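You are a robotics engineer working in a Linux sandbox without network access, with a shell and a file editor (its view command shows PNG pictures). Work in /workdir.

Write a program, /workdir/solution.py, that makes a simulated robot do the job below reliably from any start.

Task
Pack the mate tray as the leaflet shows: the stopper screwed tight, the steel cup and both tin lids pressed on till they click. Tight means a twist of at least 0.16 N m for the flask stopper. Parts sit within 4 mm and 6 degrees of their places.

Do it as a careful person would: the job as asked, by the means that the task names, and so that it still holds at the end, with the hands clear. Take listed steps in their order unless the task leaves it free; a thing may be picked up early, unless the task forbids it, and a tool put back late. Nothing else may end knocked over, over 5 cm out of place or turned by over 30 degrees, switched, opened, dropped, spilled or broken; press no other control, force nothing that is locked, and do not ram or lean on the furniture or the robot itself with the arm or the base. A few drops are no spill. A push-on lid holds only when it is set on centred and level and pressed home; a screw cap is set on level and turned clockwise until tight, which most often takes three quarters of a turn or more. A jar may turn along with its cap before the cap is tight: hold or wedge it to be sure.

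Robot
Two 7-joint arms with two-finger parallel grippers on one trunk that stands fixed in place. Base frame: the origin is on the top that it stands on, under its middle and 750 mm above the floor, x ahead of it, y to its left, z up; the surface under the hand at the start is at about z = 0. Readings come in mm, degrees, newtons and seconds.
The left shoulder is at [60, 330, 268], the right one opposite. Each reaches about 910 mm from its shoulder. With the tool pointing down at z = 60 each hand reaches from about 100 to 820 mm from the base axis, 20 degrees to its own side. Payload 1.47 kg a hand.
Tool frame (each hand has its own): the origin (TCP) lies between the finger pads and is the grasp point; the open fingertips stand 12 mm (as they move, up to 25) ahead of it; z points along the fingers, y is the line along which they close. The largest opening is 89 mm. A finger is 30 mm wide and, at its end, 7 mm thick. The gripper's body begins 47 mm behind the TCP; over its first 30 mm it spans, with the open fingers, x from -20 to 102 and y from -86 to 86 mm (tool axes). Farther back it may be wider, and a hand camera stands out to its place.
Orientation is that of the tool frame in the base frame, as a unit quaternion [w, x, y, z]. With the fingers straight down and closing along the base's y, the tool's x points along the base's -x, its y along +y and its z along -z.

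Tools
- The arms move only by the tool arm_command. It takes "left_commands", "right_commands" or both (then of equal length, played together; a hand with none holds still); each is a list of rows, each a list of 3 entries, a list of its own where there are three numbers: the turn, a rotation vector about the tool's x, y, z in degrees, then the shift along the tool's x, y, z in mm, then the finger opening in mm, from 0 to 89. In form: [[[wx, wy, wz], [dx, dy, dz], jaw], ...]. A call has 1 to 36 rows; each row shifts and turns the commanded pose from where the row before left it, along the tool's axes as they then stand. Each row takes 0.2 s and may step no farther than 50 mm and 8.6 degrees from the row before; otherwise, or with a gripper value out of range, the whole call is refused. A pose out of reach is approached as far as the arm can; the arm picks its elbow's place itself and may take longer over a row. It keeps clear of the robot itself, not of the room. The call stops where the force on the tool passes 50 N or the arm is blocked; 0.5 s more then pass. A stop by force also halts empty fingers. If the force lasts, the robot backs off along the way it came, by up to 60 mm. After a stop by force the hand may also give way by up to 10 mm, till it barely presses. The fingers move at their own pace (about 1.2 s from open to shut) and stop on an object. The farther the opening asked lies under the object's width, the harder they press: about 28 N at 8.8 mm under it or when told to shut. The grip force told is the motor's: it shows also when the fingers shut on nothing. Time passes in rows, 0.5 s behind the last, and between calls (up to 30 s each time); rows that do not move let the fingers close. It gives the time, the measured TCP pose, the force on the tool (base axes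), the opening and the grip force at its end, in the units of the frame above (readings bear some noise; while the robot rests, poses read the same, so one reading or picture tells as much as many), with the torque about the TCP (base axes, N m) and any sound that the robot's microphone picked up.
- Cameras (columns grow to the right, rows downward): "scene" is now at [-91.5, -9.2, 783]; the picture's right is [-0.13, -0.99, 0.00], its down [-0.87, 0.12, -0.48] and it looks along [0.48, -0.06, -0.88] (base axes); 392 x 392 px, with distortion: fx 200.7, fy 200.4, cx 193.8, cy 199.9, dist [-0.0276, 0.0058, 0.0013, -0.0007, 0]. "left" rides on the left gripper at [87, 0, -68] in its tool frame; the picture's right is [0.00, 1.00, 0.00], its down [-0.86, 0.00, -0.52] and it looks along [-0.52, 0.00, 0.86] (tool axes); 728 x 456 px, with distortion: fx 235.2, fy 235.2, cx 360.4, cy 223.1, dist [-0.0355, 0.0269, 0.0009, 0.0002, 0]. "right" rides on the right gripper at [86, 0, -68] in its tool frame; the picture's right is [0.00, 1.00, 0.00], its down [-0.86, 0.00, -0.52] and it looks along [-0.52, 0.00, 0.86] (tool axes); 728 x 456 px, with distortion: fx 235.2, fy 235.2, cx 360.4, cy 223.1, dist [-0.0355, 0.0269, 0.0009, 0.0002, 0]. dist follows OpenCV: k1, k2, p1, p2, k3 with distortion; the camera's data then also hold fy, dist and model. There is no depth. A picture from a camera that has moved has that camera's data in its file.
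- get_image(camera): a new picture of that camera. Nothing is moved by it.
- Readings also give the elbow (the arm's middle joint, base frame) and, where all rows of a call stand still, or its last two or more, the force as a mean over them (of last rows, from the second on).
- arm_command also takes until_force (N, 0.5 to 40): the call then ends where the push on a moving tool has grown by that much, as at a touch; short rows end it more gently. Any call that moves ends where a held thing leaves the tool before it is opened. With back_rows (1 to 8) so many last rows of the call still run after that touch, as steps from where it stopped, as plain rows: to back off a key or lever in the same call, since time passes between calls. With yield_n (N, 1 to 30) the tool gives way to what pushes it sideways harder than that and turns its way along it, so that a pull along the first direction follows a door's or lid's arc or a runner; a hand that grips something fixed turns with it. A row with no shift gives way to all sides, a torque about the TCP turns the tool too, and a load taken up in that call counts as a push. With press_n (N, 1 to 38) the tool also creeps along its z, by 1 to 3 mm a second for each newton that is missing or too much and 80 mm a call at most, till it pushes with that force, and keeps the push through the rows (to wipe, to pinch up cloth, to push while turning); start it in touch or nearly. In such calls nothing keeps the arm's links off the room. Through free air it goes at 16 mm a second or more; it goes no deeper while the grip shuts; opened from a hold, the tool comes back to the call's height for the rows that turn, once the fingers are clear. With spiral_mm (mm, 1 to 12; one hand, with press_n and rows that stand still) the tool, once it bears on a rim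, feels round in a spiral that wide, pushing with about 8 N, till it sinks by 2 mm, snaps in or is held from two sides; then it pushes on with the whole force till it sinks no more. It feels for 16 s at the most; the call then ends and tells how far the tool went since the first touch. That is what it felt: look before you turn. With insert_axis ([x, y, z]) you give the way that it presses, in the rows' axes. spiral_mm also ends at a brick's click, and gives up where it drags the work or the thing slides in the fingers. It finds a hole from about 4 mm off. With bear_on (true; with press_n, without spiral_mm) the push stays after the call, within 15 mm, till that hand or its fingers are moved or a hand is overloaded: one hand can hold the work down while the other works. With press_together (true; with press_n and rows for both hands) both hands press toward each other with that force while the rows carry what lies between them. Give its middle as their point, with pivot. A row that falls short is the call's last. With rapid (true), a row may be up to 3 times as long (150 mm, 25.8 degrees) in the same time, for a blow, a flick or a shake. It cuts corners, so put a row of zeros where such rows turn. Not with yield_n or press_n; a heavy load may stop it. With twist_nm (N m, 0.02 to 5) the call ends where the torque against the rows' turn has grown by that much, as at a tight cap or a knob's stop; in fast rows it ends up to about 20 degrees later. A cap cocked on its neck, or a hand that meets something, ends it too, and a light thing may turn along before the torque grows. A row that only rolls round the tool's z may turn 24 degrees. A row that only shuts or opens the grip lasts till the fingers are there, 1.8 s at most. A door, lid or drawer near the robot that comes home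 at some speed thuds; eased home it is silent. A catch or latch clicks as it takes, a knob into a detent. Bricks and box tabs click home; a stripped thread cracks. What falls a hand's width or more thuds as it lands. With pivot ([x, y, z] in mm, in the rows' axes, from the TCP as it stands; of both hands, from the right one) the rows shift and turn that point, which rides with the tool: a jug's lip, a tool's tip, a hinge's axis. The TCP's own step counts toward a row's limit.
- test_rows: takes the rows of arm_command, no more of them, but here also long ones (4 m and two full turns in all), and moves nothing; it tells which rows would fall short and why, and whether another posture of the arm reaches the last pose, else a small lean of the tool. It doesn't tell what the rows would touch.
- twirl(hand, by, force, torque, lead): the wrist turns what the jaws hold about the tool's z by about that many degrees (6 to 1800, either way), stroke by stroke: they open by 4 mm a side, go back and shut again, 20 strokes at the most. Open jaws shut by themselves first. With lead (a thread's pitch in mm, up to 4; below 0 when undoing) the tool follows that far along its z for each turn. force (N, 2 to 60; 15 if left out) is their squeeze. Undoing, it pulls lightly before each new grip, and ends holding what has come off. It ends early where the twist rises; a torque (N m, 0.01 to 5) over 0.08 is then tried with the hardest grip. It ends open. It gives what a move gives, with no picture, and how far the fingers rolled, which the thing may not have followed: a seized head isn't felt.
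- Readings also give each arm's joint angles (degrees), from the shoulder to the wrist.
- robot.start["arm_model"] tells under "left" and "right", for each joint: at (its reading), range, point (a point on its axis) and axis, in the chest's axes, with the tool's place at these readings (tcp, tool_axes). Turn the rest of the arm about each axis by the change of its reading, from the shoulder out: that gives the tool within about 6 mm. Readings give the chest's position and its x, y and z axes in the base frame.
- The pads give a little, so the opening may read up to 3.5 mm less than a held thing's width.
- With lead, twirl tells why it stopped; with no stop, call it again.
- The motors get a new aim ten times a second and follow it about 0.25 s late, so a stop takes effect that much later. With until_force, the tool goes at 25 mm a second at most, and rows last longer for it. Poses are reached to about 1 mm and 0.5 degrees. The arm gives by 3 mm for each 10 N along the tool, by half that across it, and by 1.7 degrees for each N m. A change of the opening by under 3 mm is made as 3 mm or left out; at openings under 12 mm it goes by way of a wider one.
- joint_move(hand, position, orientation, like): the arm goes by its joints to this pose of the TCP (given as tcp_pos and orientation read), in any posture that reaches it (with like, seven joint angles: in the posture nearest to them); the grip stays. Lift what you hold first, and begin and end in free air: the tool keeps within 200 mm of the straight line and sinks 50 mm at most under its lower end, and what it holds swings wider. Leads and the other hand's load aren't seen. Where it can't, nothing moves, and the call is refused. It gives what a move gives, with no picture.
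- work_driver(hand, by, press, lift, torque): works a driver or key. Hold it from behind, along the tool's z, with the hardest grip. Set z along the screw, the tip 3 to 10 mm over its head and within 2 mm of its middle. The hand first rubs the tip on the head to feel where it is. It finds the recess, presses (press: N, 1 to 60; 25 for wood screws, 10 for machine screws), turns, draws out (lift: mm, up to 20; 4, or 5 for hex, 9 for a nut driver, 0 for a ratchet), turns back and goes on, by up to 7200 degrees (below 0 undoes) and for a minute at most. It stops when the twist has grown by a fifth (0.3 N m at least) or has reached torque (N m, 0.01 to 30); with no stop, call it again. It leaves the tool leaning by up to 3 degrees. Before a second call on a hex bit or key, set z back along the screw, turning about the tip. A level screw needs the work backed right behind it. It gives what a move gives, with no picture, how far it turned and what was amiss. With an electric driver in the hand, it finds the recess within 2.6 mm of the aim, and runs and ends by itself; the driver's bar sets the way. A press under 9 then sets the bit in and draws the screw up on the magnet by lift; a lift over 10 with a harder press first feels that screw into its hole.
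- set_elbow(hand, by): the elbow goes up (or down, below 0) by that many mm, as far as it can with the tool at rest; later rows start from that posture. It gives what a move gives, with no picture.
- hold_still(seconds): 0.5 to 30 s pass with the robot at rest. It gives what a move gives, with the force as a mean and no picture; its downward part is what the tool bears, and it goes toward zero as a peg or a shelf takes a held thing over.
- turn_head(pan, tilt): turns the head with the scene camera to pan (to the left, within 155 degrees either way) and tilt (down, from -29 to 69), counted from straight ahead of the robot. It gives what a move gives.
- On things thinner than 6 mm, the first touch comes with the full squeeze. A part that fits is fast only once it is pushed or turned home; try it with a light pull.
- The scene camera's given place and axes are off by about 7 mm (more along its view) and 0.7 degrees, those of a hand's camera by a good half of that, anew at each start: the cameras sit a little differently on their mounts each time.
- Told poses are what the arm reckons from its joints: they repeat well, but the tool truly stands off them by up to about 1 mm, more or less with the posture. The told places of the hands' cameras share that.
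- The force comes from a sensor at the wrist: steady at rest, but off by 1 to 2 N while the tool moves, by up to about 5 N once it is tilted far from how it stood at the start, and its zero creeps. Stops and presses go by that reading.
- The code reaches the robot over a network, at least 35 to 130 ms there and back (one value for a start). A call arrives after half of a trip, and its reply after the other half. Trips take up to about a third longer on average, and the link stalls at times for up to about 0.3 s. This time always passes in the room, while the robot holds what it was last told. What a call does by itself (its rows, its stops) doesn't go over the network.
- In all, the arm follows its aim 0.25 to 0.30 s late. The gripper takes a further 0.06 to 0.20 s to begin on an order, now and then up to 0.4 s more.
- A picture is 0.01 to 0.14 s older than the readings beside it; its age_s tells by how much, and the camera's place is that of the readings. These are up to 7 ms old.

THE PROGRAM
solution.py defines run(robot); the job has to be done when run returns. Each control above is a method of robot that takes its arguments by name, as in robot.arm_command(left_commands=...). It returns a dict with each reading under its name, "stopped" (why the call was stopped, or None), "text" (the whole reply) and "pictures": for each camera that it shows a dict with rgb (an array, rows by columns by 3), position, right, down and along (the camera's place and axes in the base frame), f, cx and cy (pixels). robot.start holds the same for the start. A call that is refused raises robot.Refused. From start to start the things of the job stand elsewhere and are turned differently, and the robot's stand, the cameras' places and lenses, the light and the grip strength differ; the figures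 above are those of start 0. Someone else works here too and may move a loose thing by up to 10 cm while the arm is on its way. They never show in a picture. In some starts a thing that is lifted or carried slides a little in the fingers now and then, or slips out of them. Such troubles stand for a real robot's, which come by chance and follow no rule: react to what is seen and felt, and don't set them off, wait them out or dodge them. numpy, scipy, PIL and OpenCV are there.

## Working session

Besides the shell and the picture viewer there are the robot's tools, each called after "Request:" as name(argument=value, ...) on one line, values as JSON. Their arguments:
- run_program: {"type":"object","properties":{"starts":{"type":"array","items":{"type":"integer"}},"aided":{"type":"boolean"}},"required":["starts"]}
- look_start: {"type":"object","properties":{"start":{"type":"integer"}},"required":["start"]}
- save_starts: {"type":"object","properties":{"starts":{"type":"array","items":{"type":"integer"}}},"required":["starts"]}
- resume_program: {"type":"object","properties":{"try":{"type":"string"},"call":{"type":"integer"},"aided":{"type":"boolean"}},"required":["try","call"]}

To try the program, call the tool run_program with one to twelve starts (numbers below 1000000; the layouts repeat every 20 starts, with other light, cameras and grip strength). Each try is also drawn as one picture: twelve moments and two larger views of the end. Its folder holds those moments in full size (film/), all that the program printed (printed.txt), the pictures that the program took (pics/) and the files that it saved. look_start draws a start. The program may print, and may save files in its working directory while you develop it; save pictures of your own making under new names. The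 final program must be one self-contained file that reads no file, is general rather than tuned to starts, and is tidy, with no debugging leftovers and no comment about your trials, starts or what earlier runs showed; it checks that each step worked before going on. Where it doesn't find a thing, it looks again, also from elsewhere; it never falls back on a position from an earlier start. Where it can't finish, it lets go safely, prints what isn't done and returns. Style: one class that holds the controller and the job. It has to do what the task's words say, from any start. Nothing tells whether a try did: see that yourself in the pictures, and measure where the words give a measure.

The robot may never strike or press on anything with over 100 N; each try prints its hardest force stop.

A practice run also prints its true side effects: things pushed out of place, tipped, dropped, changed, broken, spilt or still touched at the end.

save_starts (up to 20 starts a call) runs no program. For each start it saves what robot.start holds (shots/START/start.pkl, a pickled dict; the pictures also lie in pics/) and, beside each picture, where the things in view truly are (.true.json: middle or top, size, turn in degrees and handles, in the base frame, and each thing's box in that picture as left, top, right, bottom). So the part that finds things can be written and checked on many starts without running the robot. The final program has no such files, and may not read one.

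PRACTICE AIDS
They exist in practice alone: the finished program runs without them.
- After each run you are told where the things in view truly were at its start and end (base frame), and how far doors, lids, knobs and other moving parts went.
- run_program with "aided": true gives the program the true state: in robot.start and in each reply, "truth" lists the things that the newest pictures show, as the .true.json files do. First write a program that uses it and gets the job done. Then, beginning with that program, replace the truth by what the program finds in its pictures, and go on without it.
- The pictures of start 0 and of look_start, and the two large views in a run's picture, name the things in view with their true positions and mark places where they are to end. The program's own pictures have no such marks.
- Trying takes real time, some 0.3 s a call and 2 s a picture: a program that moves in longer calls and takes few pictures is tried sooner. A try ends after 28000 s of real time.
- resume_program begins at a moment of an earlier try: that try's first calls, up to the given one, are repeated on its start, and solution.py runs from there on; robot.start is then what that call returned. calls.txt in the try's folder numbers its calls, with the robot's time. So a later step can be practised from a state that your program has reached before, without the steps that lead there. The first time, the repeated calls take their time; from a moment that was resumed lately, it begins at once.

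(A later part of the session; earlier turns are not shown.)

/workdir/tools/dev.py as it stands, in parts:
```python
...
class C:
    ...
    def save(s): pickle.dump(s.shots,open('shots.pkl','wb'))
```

View /workdir/v/end050.png

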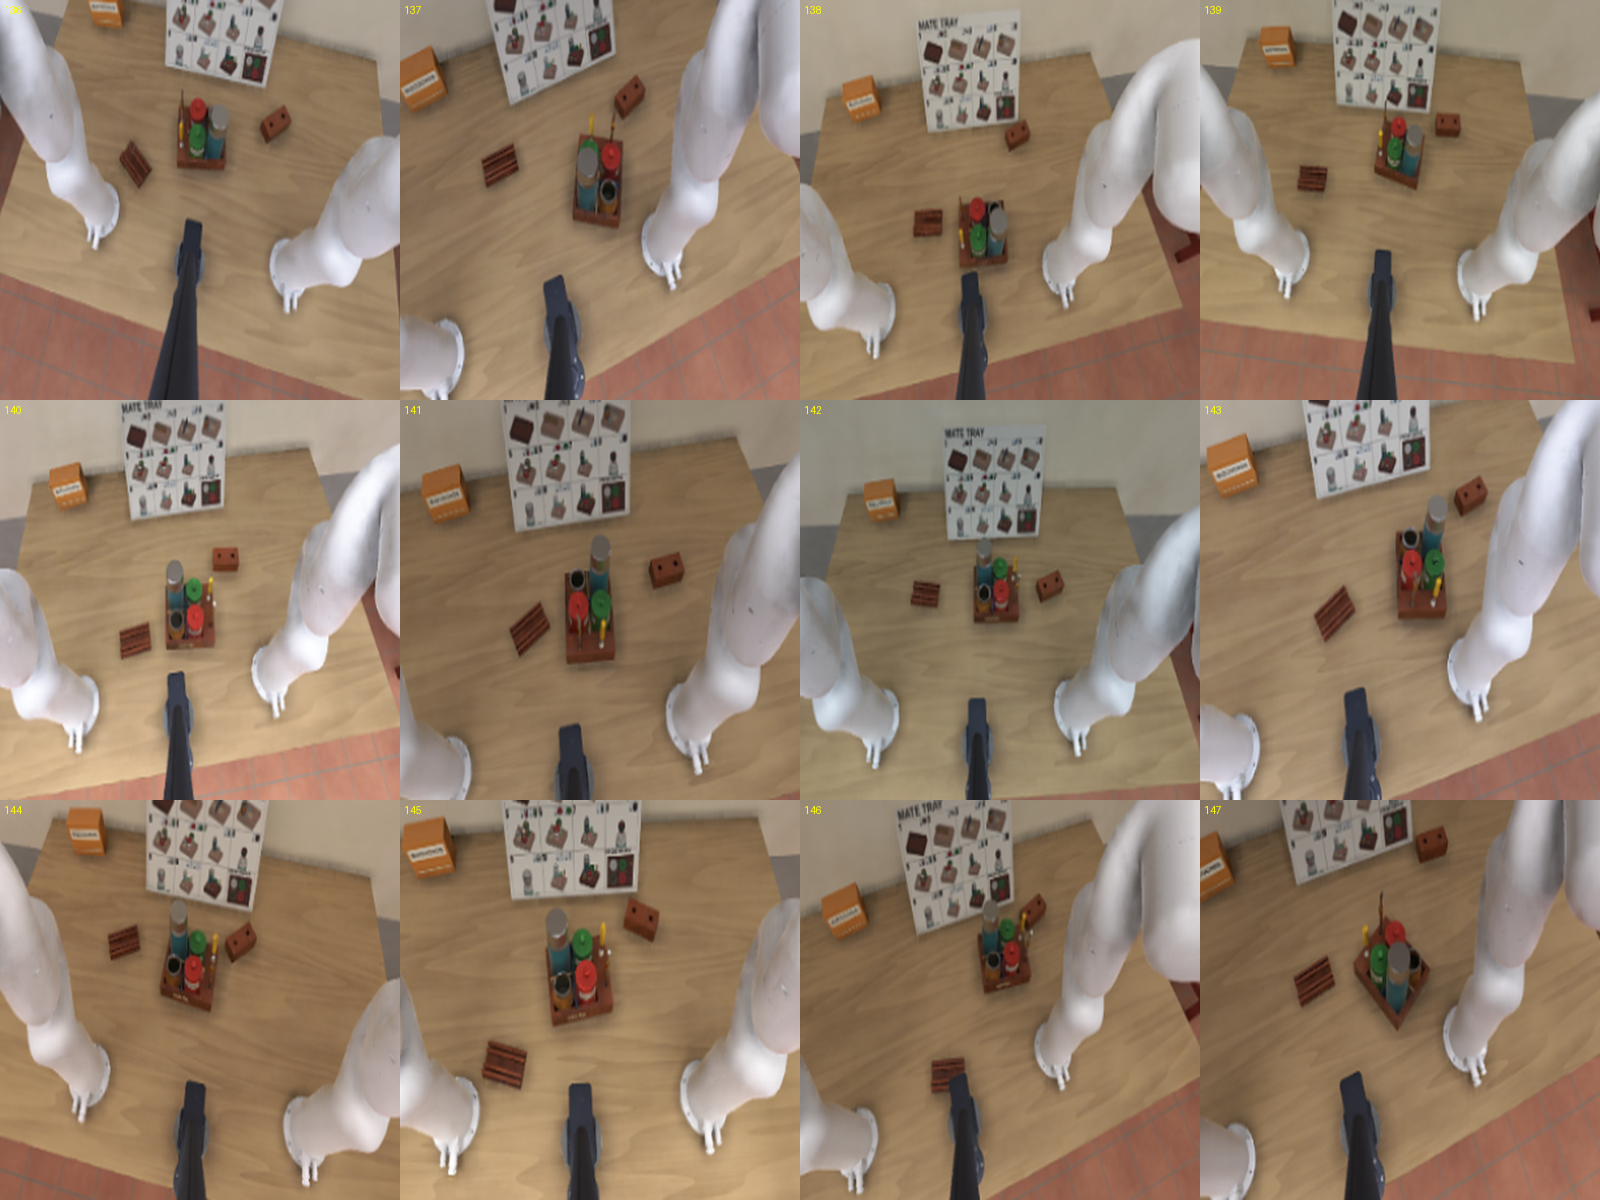

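```bash
cd /workdir && for s in 136 139 141 142 145; do echo "== $s"; cat runs/050_start$s/printed.txt; ls runs/050_start$s/pics | wc -l; ls runs/050_start$s/film; done; ls runs/050_start141/pics | grep png | tr '\n' ' '; awk '{print $4}' runs/050_start141/calls.txt | sort | uniq -c; grep -v "arm_command$\|joint_move$\|hold_still$\|get_image$" runs/050_start141/calls.txt | head
```

```text
== 136
Trouble: the right hand fell short: None.
The tray is packed.
208
00_0s.png
01_29s.png
02_83s.png
03_134s.png
04_178s.png
05_226s.png
06_322s.png
07_400s.png
08_502s.png
09_620s.png
10_850s.png
11_956s.png
== 139
Trouble: the gourd isn't where it was expected.
The tray is packed.
216
00_0s.png
01_23s.png
02_79s.png
03_106s.png
04_192s.png
05_246s.png
06_342s.png
07_426s.png
08_587s.png
09_730s.png
10_955s.png
11_1007s.png
== 141
Trouble: the left hand fell short: stopped in row 5 (left hand): the held thing left the tool; the commanded pose is now the measured one.
Trouble: the left hand fell short: stopped in row 5 (left hand): the held thing left the tool; the commanded pose is now the measured one.
Trouble: the right arm was stopped: stopped (right hand): the held thing left the tool; the commanded pose is now the measured one.
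The tray is packed.
232
00_0s.png
01_34s.png
02_77s.png
03_150s.png
04_217s.png
05_273s.png
06_381s.png
07_482s.png
08_671s.png
09_924s.png
10_1036s.png
11_1164s.png
== 142
Trouble: the blue divider doesn't go into the tray.
Trouble: the gourd isn't where it was expected.
The tray is packed.
258
00_0s.png
01_39s.png
02_82s.png
03_152s.png
04_223s.png
05_278s.png
06_388s.png
07_486s.png
08_673s.png
09_928s.png
10_1029s.png
11_1187s.png
== 145
Trouble: the right hand fell short: stopped in row 5 (right hand): the held thing left the tool; the commanded pose is now the measured one.
Trouble: the sugar tin isn't where it was expected.
The tray is packed.
222
00_0s.png
01_33s.png
02_72s.png
03_137s.png
04_193s.png
05_273s.png
06_342s.png
07_479s.png
08_657s.png
09_855s.png
10_948s.png
11_1068s.png
000_left.png 000_right.png 000_scene.png 010_left.png 013_left.png 017_left.png 021_left.png 029_right.png 032_right.png 036_right.png 039_right.png 043_right.png 047_right.png 051_right.png 059_left.png 063_left.png 067_left.png 071_left.png 074_left.png 078_left.png 081_left.png 085_left.png 089_left.png 096_left.png 100_left.png 110_left.png 114_left.png 118_left.png 121_left.png 125_left.png 128_left.png 133_left.png 139_left.png 143_left.png 153_left.png 157_left.png 161_left.png 165_left.png 172_left.png 175_left.png 184_left.png 192_right.png 195_right.png 200_right.png 207_right.png 211_right.png 219_right.png 224_right.png 227_right.png 231_right.png 238_right.png 241_right.png 250_right.png 258_left.png 261_left.png 265_left.png 271_left.png 284_right.png 287_right.png 291_right.png 297_right.png 301_right.png 307_right.png 322_left.png 325_left.png 329_left.png 336_left.png 339_left.png 345_left.png 358_left.png 361_left.png 365_left.png 374_left.png 377_left.png 380_left.png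 384_left.png 387_left.png 391_left.png 400_left.png 403_left.png 406_left.png 410_left.png 413_left.png 417_left.png 423_left.png 426_left.png 435_left.png 442_right.png 445_right.png 450_right.png 456_right.png 459_right.png 518_left.png 521_left.png 525_left.png 532_left.png 535_left.png 543_left.png 556_right.png 560_right.png 564_right.png 574_right.png 577_right.png 580_right.png 583_right.png 586_right.png 589_right.png 610_left.png 613_left.png 622_left.png 629_right.png 632_right.png 636_right.png 642_right.png 645_right.png 654_right.png     237 arm_command
    113 get_image
    113 hold_still
    142 joint_move
```

```bash
cd /workdir && python - <<'E'
import glob,os
from PIL import Image, ImageDraw
def mont(files,out,cols=5,w=364,h=228):
    W=Image.new('RGB',(cols*w,-(-len(files)//cols)*h))
    for i,f in enumerate(files):
        c=Image.open(f).convert('RGB').resize((w,h)); ImageDraw.Draw(c).text((4,4),f.split('/')[1][-3:]+' '+os.path.basename(f),fill=(255,255,0)); W.paste(c,(i%cols*w,i//cols*h))
    W.save(out)
P='runs/050_start141/pics/'
mont([P+n+'.png' for n in '322_left 329_left 336_left 339_left 345_left 365_left 374_left 380_left 384_left 391_left 400_left 406_left 417_left 423_left 435_left 442_right 556_right 564_right 574_right 580_right'.split()],'v/a141.png')
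fs=sorted(glob.glob('runs/050_start145/pics/*.png'))
print([os.path.basename(f) for f in fs])
mont([f for f in fs if 185<int(os.path.basename(f)[:3])<290][:20],'v/a145.png')
E
```

```text
['000_left.png', '000_right.png', '000_scene.png', '011_left.png', '015_left.png', '018_left.png', '022_left.png', '030_right.png', '034_right.png', '037_right.png', '041_right.png', '045_right.png', '049_right.png', '053_right.png', '061_left.png', '065_left.png', '069_left.png', '078_right.png', '082_right.png', '087_right.png', '091_right.png', '095_right.png', '099_right.png', '111_right.png', '114_right.png', '119_right.png', '122_right.png', '126_right.png', '130_right.png', '134_right.png', '138_right.png', '147_right.png', '150_right.png', '160_right.png', '165_right.png', '168_right.png', '173_right.png', '177_right.png', '181_right.png', '185_right.png', '192_right.png', '196_right.png', '202_right.png', '212_right.png', '220_left.png', '223_left.png', '227_left.png', '234_left.png', '237_left.png', '246_left.png', '253_right.png', '257_right.png', '263_right.png', '266_right.png', '269_right.png', '277_left.png', '280_left.png', '285_left.png', '291_left.png', '294_left.png', '303_left.png', '307_left.png', '310_left.png', '315_left.png', '321_left.png', '324_left.png', '333_left.png', '337_left.png', '340_left.png', '344_left.png', '351_left.png', '354_left.png', '362_left.png', '370_left.png', '380_left.png', '392_left.png', '396_left.png', '400_left.png', '406_left.png', '409_left.png', '415_left.png', '428_left.png', '431_left.png', '435_left.png', '441_left.png', '445_left.png', '453_left.png', '457_left.png', '460_left.png', '465_left.png', '471_left.png', '474_left.png', '530_left.png', '533_left.png', '537_left.png', '544_left.png', '547_left.png', '555_left.png', '566_left.png',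 '581_right.png', '584_right.png', '588_right.png', '594_right.png', '597_right.png', '606_right.png', '610_right.png', '613_right.png', '617_right.png', '623_right.png', '626_right.png', '635_right.png']
```

View /workdir/v/a141.png

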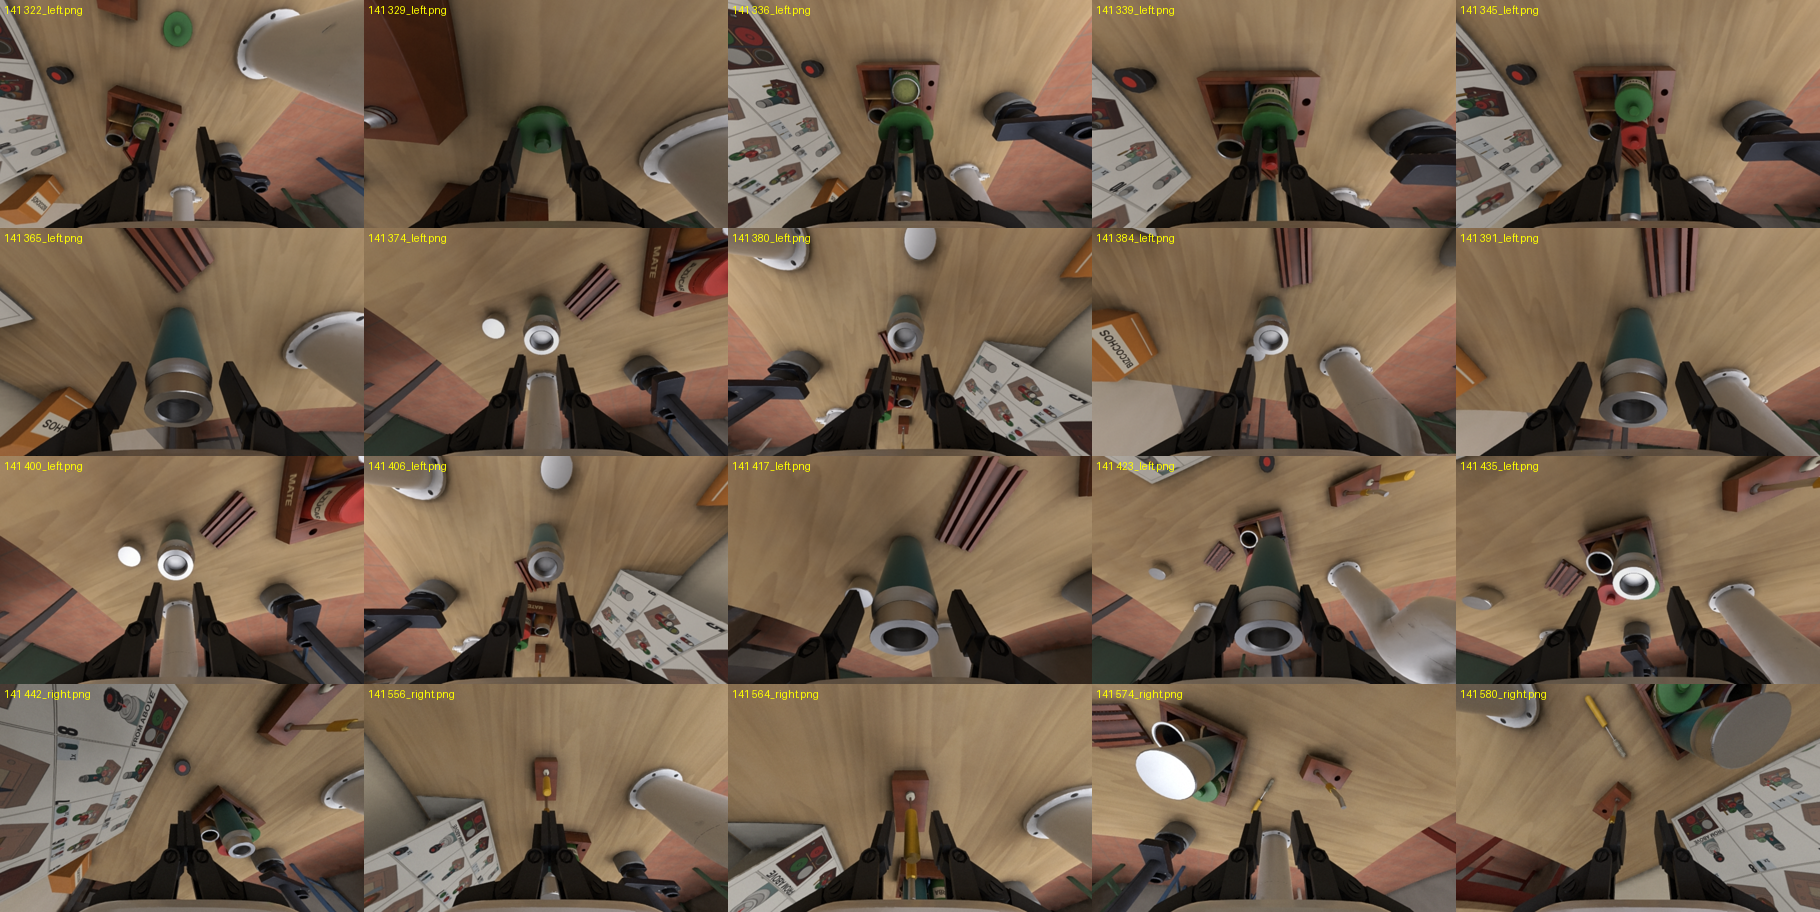

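View /workdir/v/a145.png

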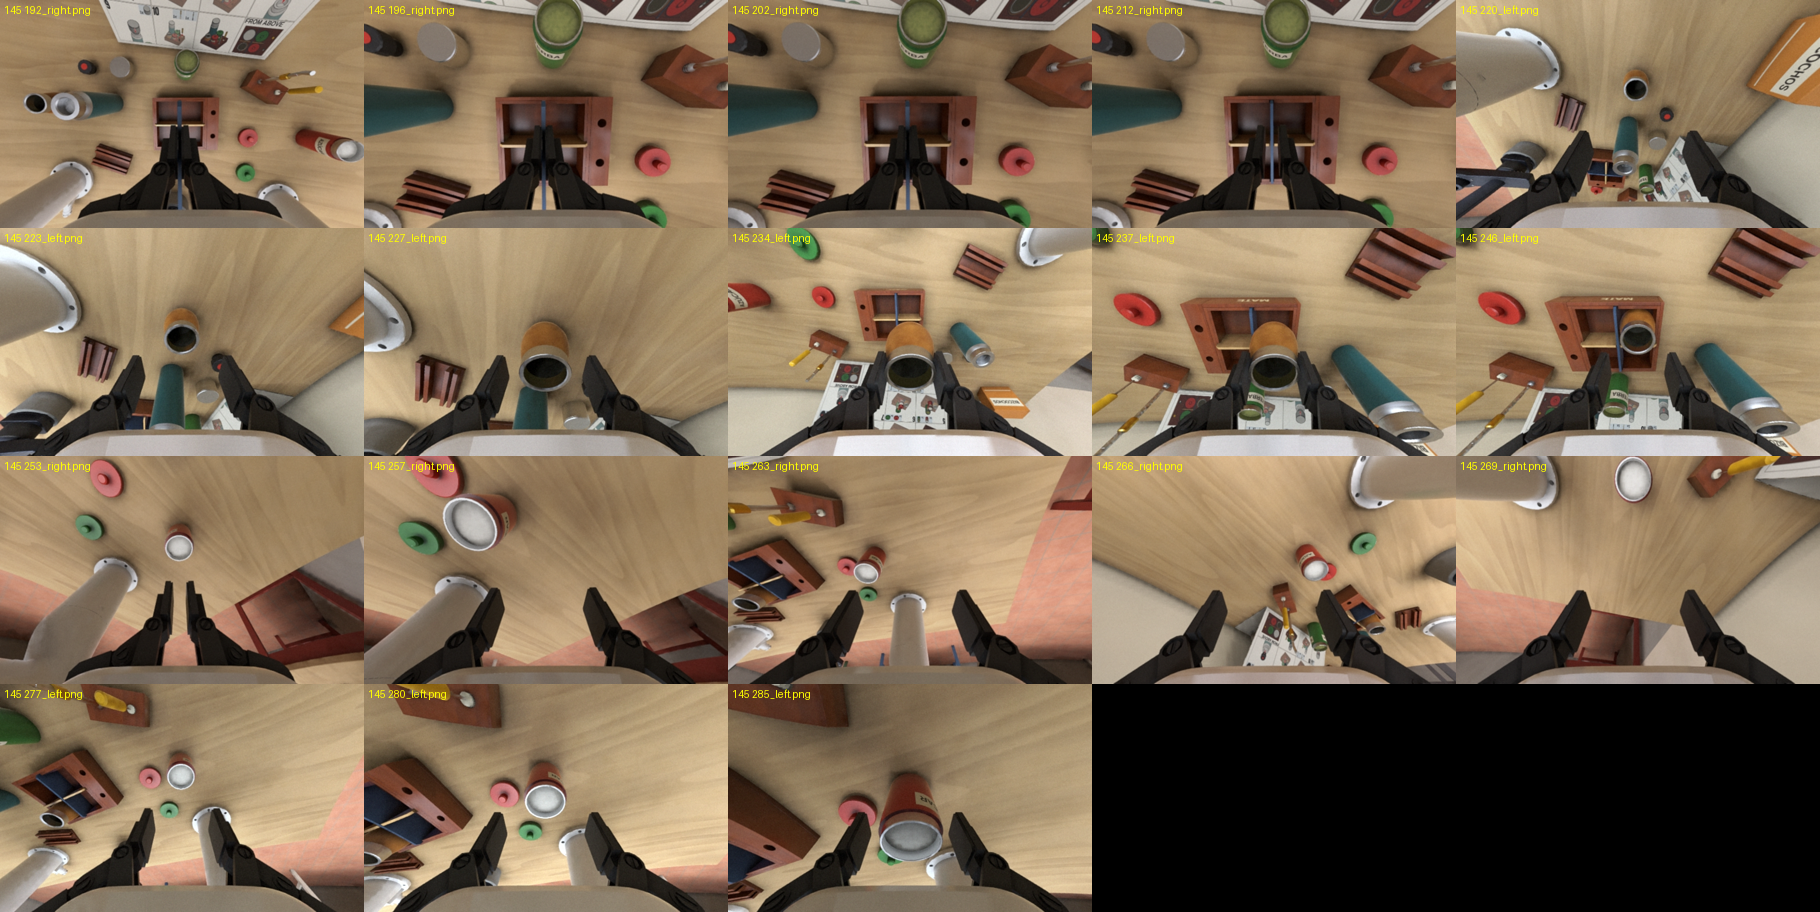

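```bash
cd /workdir && python - <<'E'
import glob,os
from PIL import Image, ImageDraw
def mont(files,out,cols=6,w=300,h=188):
    W=Image.new('RGB',(cols*w,-(-len(files)//cols)*h))
    for i,f in enumerate(files):
        c=Image.open(f).convert('RGB').resize((w,h)); ImageDraw.Draw(c).text((4,4),f.split('/')[1][-3:]+' '+os.path.basename(f),fill=(255,255,0)); W.paste(c,(i%cols*w,i//cols*h))
    W.save(out)
def pics(s,a,b): return [f for f in sorted(glob.glob(f'runs/050_start{s}/pics/*.png')) if a<=int(os.path.basename(f)[:3])<=b]
mont(pics(145,87,185)[:24]+pics(139,160,230)[:12],'v/a145.png')
mont(pics(142,150,400)[:42],'v/a142.png')
print([os.path.basename(f) for f in pics(136,50,700)])
E
```

```text
['050_right.png', '058_left.png', '062_left.png', '066_left.png', '074_right.png', '077_right.png', '081_right.png', '085_right.png', '093_right.png', '097_right.png', '100_right.png', '104_right.png', '107_right.png', '111_right.png', '114_right.png', '117_right.png', '122_right.png', '133_right.png', '137_right.png', '147_right.png', '151_right.png', '154_right.png', '159_right.png', '163_right.png', '167_right.png', '171_right.png', '177_right.png', '181_right.png', '190_right.png', '195_right.png', '198_right.png', '202_right.png', '209_right.png', '212_right.png', '221_right.png', '225_right.png', '229_right.png', '233_right.png', '239_right.png', '243_right.png', '251_right.png', '259_left.png', '262_left.png', '266_left.png', '273_left.png', '276_left.png', '285_left.png', '292_right.png', '296_right.png', '300_right.png', '306_right.png', '309_right.png', '316_right.png', '327_right.png', '330_right.png', '335_right.png', '341_right.png', '344_right.png', '350_right.png', '365_left.png', '368_left.png', '372_left.png', '379_left.png', '382_left.png', '390_left.png',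 '395_left.png', '398_left.png', '402_left.png', '408_left.png', '411_left.png', '468_left.png', '471_left.png', '475_left.png', '481_left.png', '484_left.png', '493_left.png', '506_right.png', '509_right.png', '513_right.png', '520_right.png', '523_right.png', '531_right.png', '539_right.png', '547_right.png', '556_right.png', '560_right.png', '563_right.png', '567_right.png', '573_right.png', '576_right.png', '585_right.png']
```

View /workdir/v/a145.png

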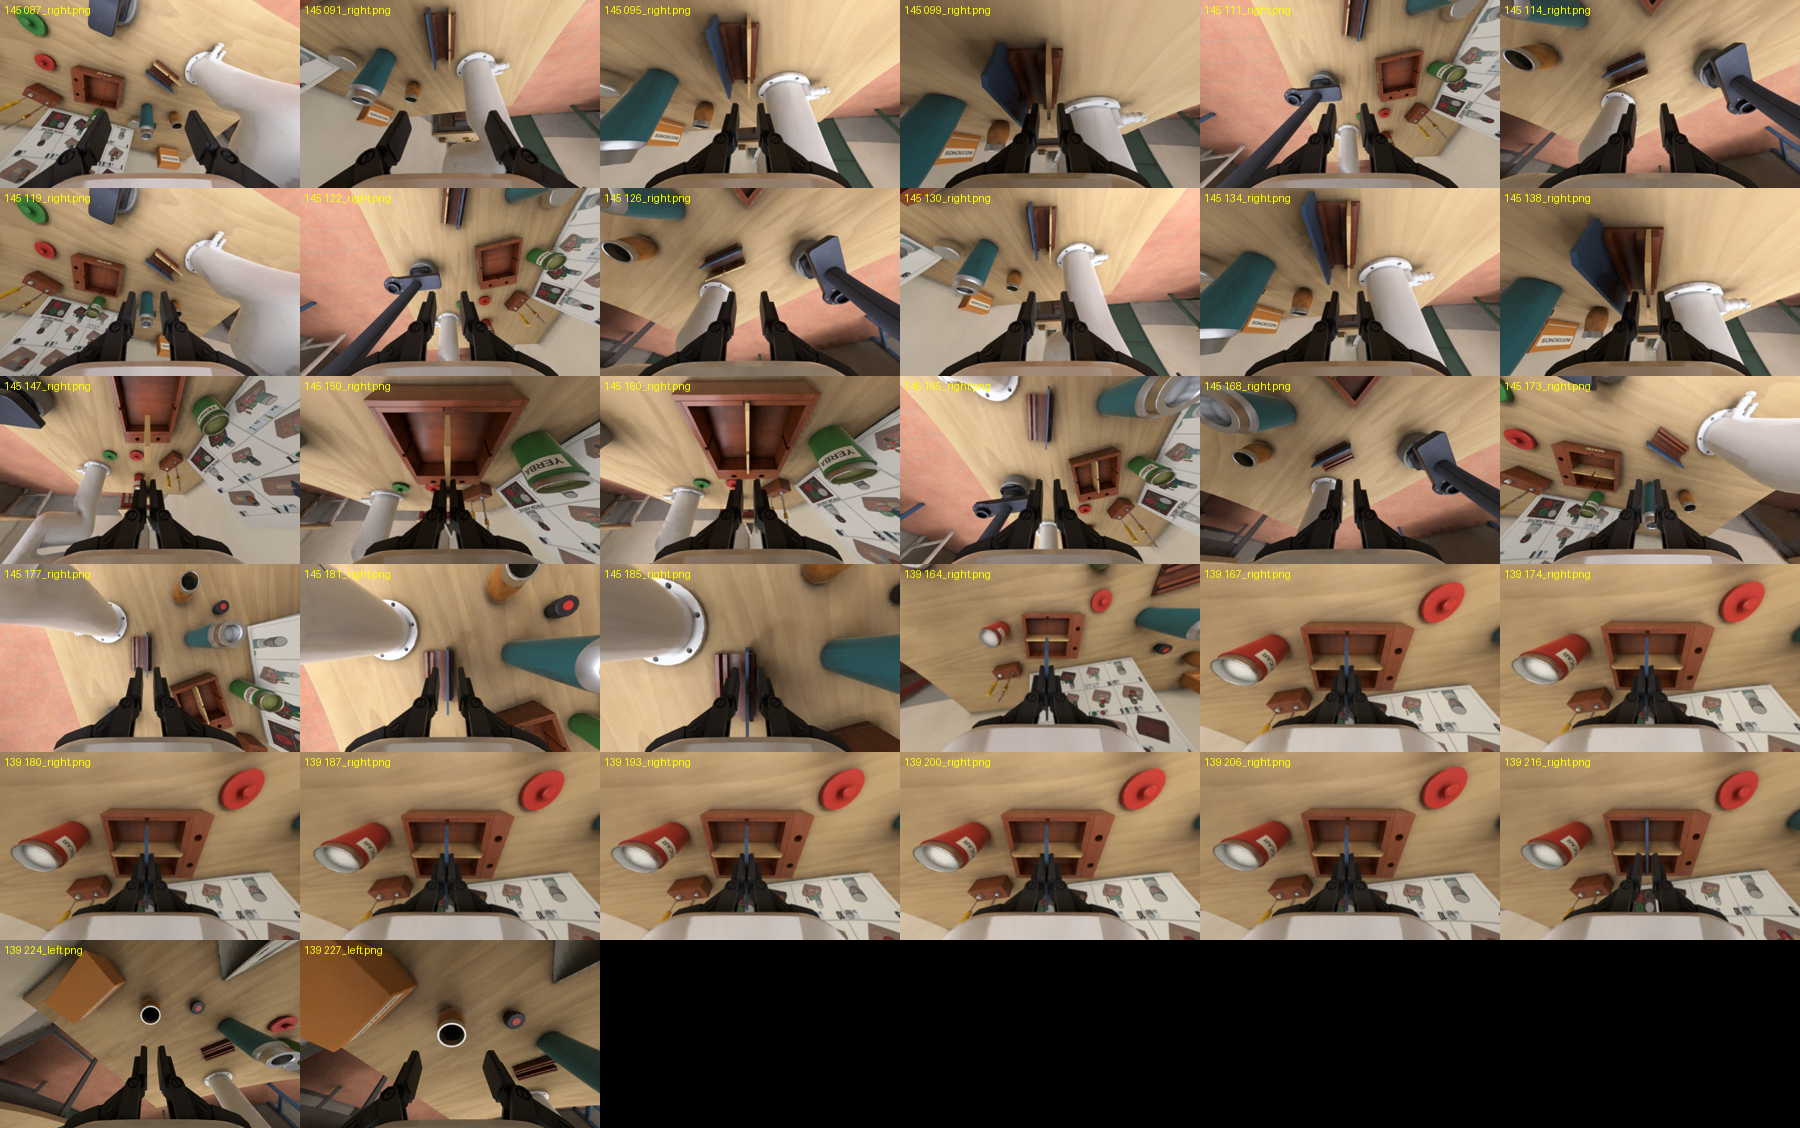

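View /workdir/v/a142.png

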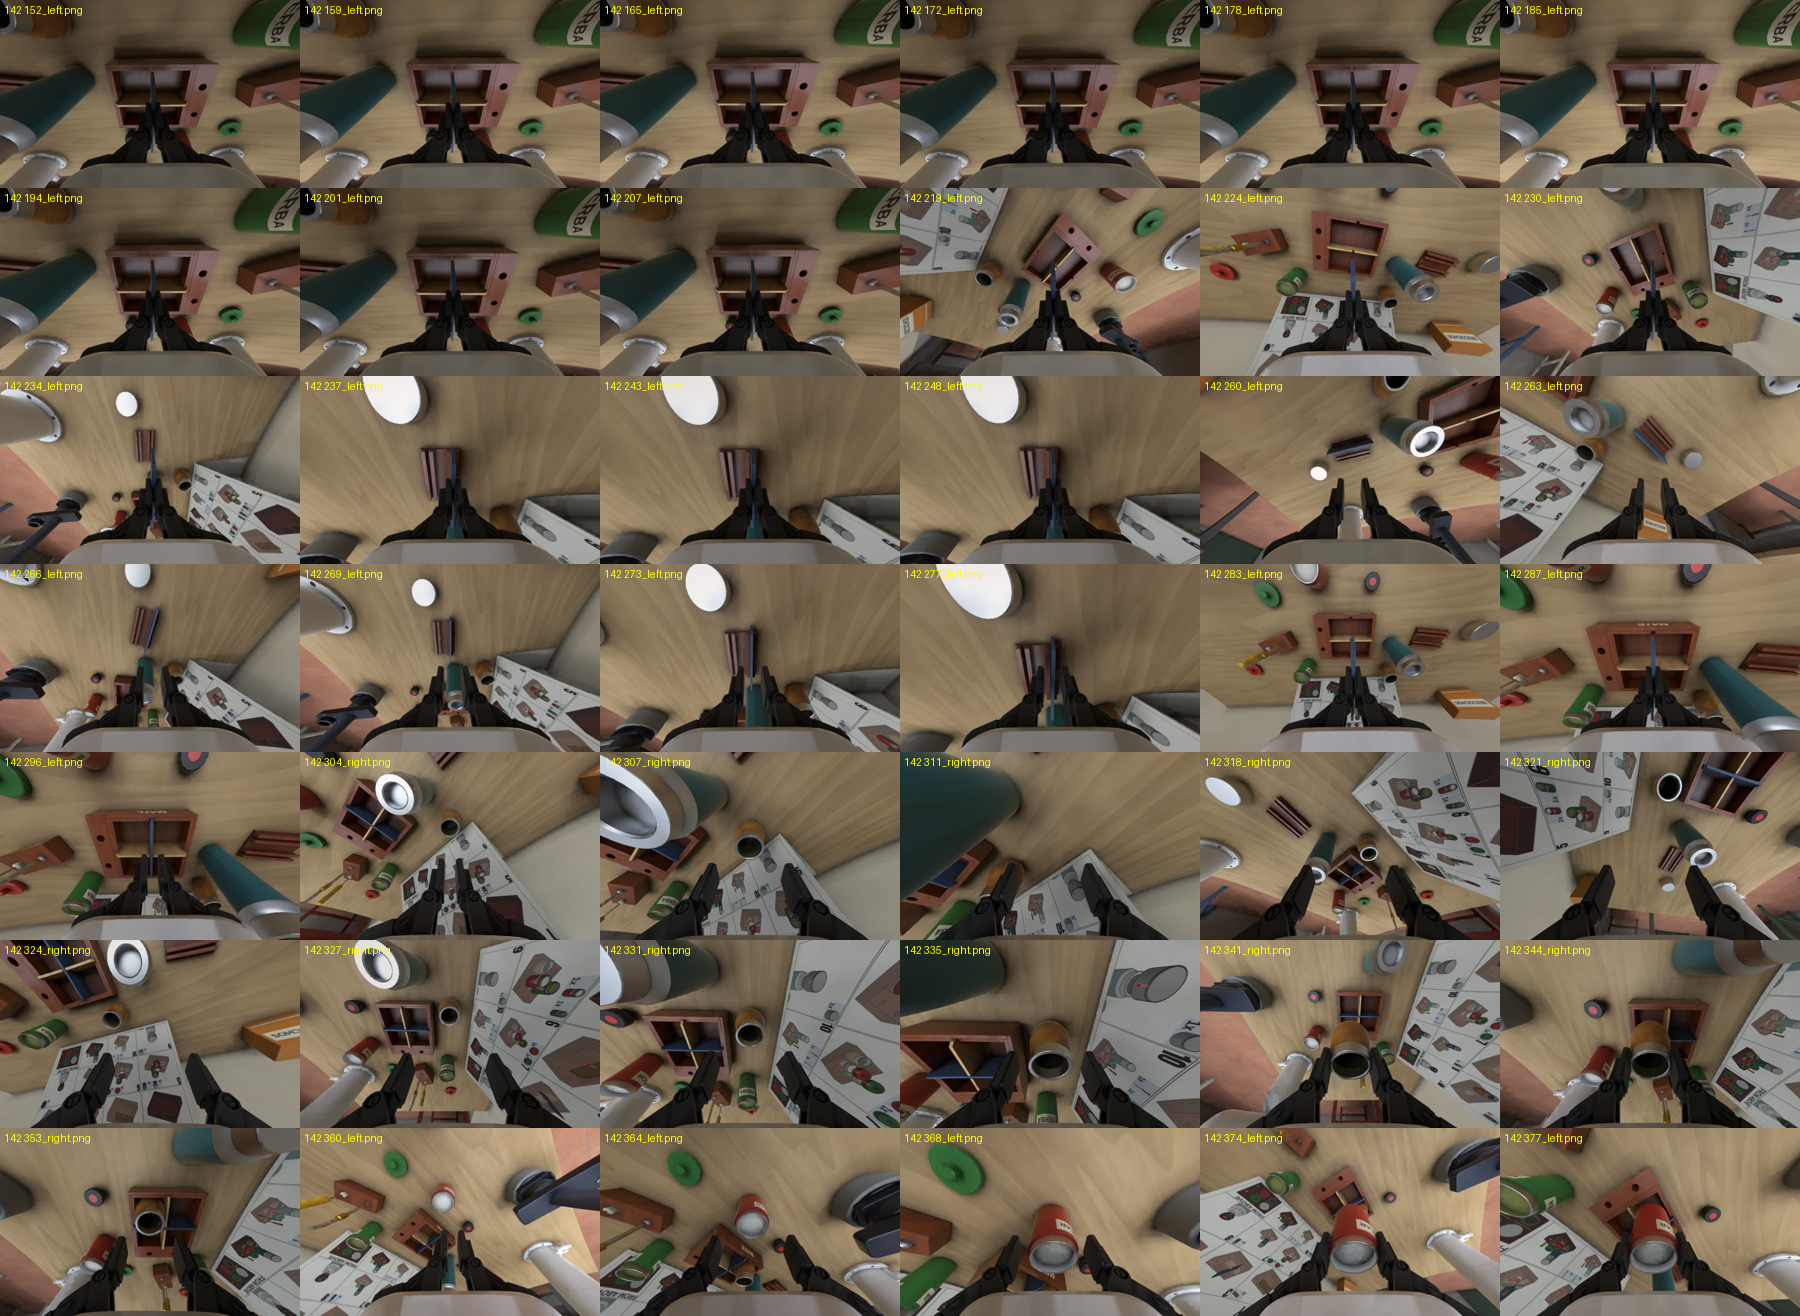

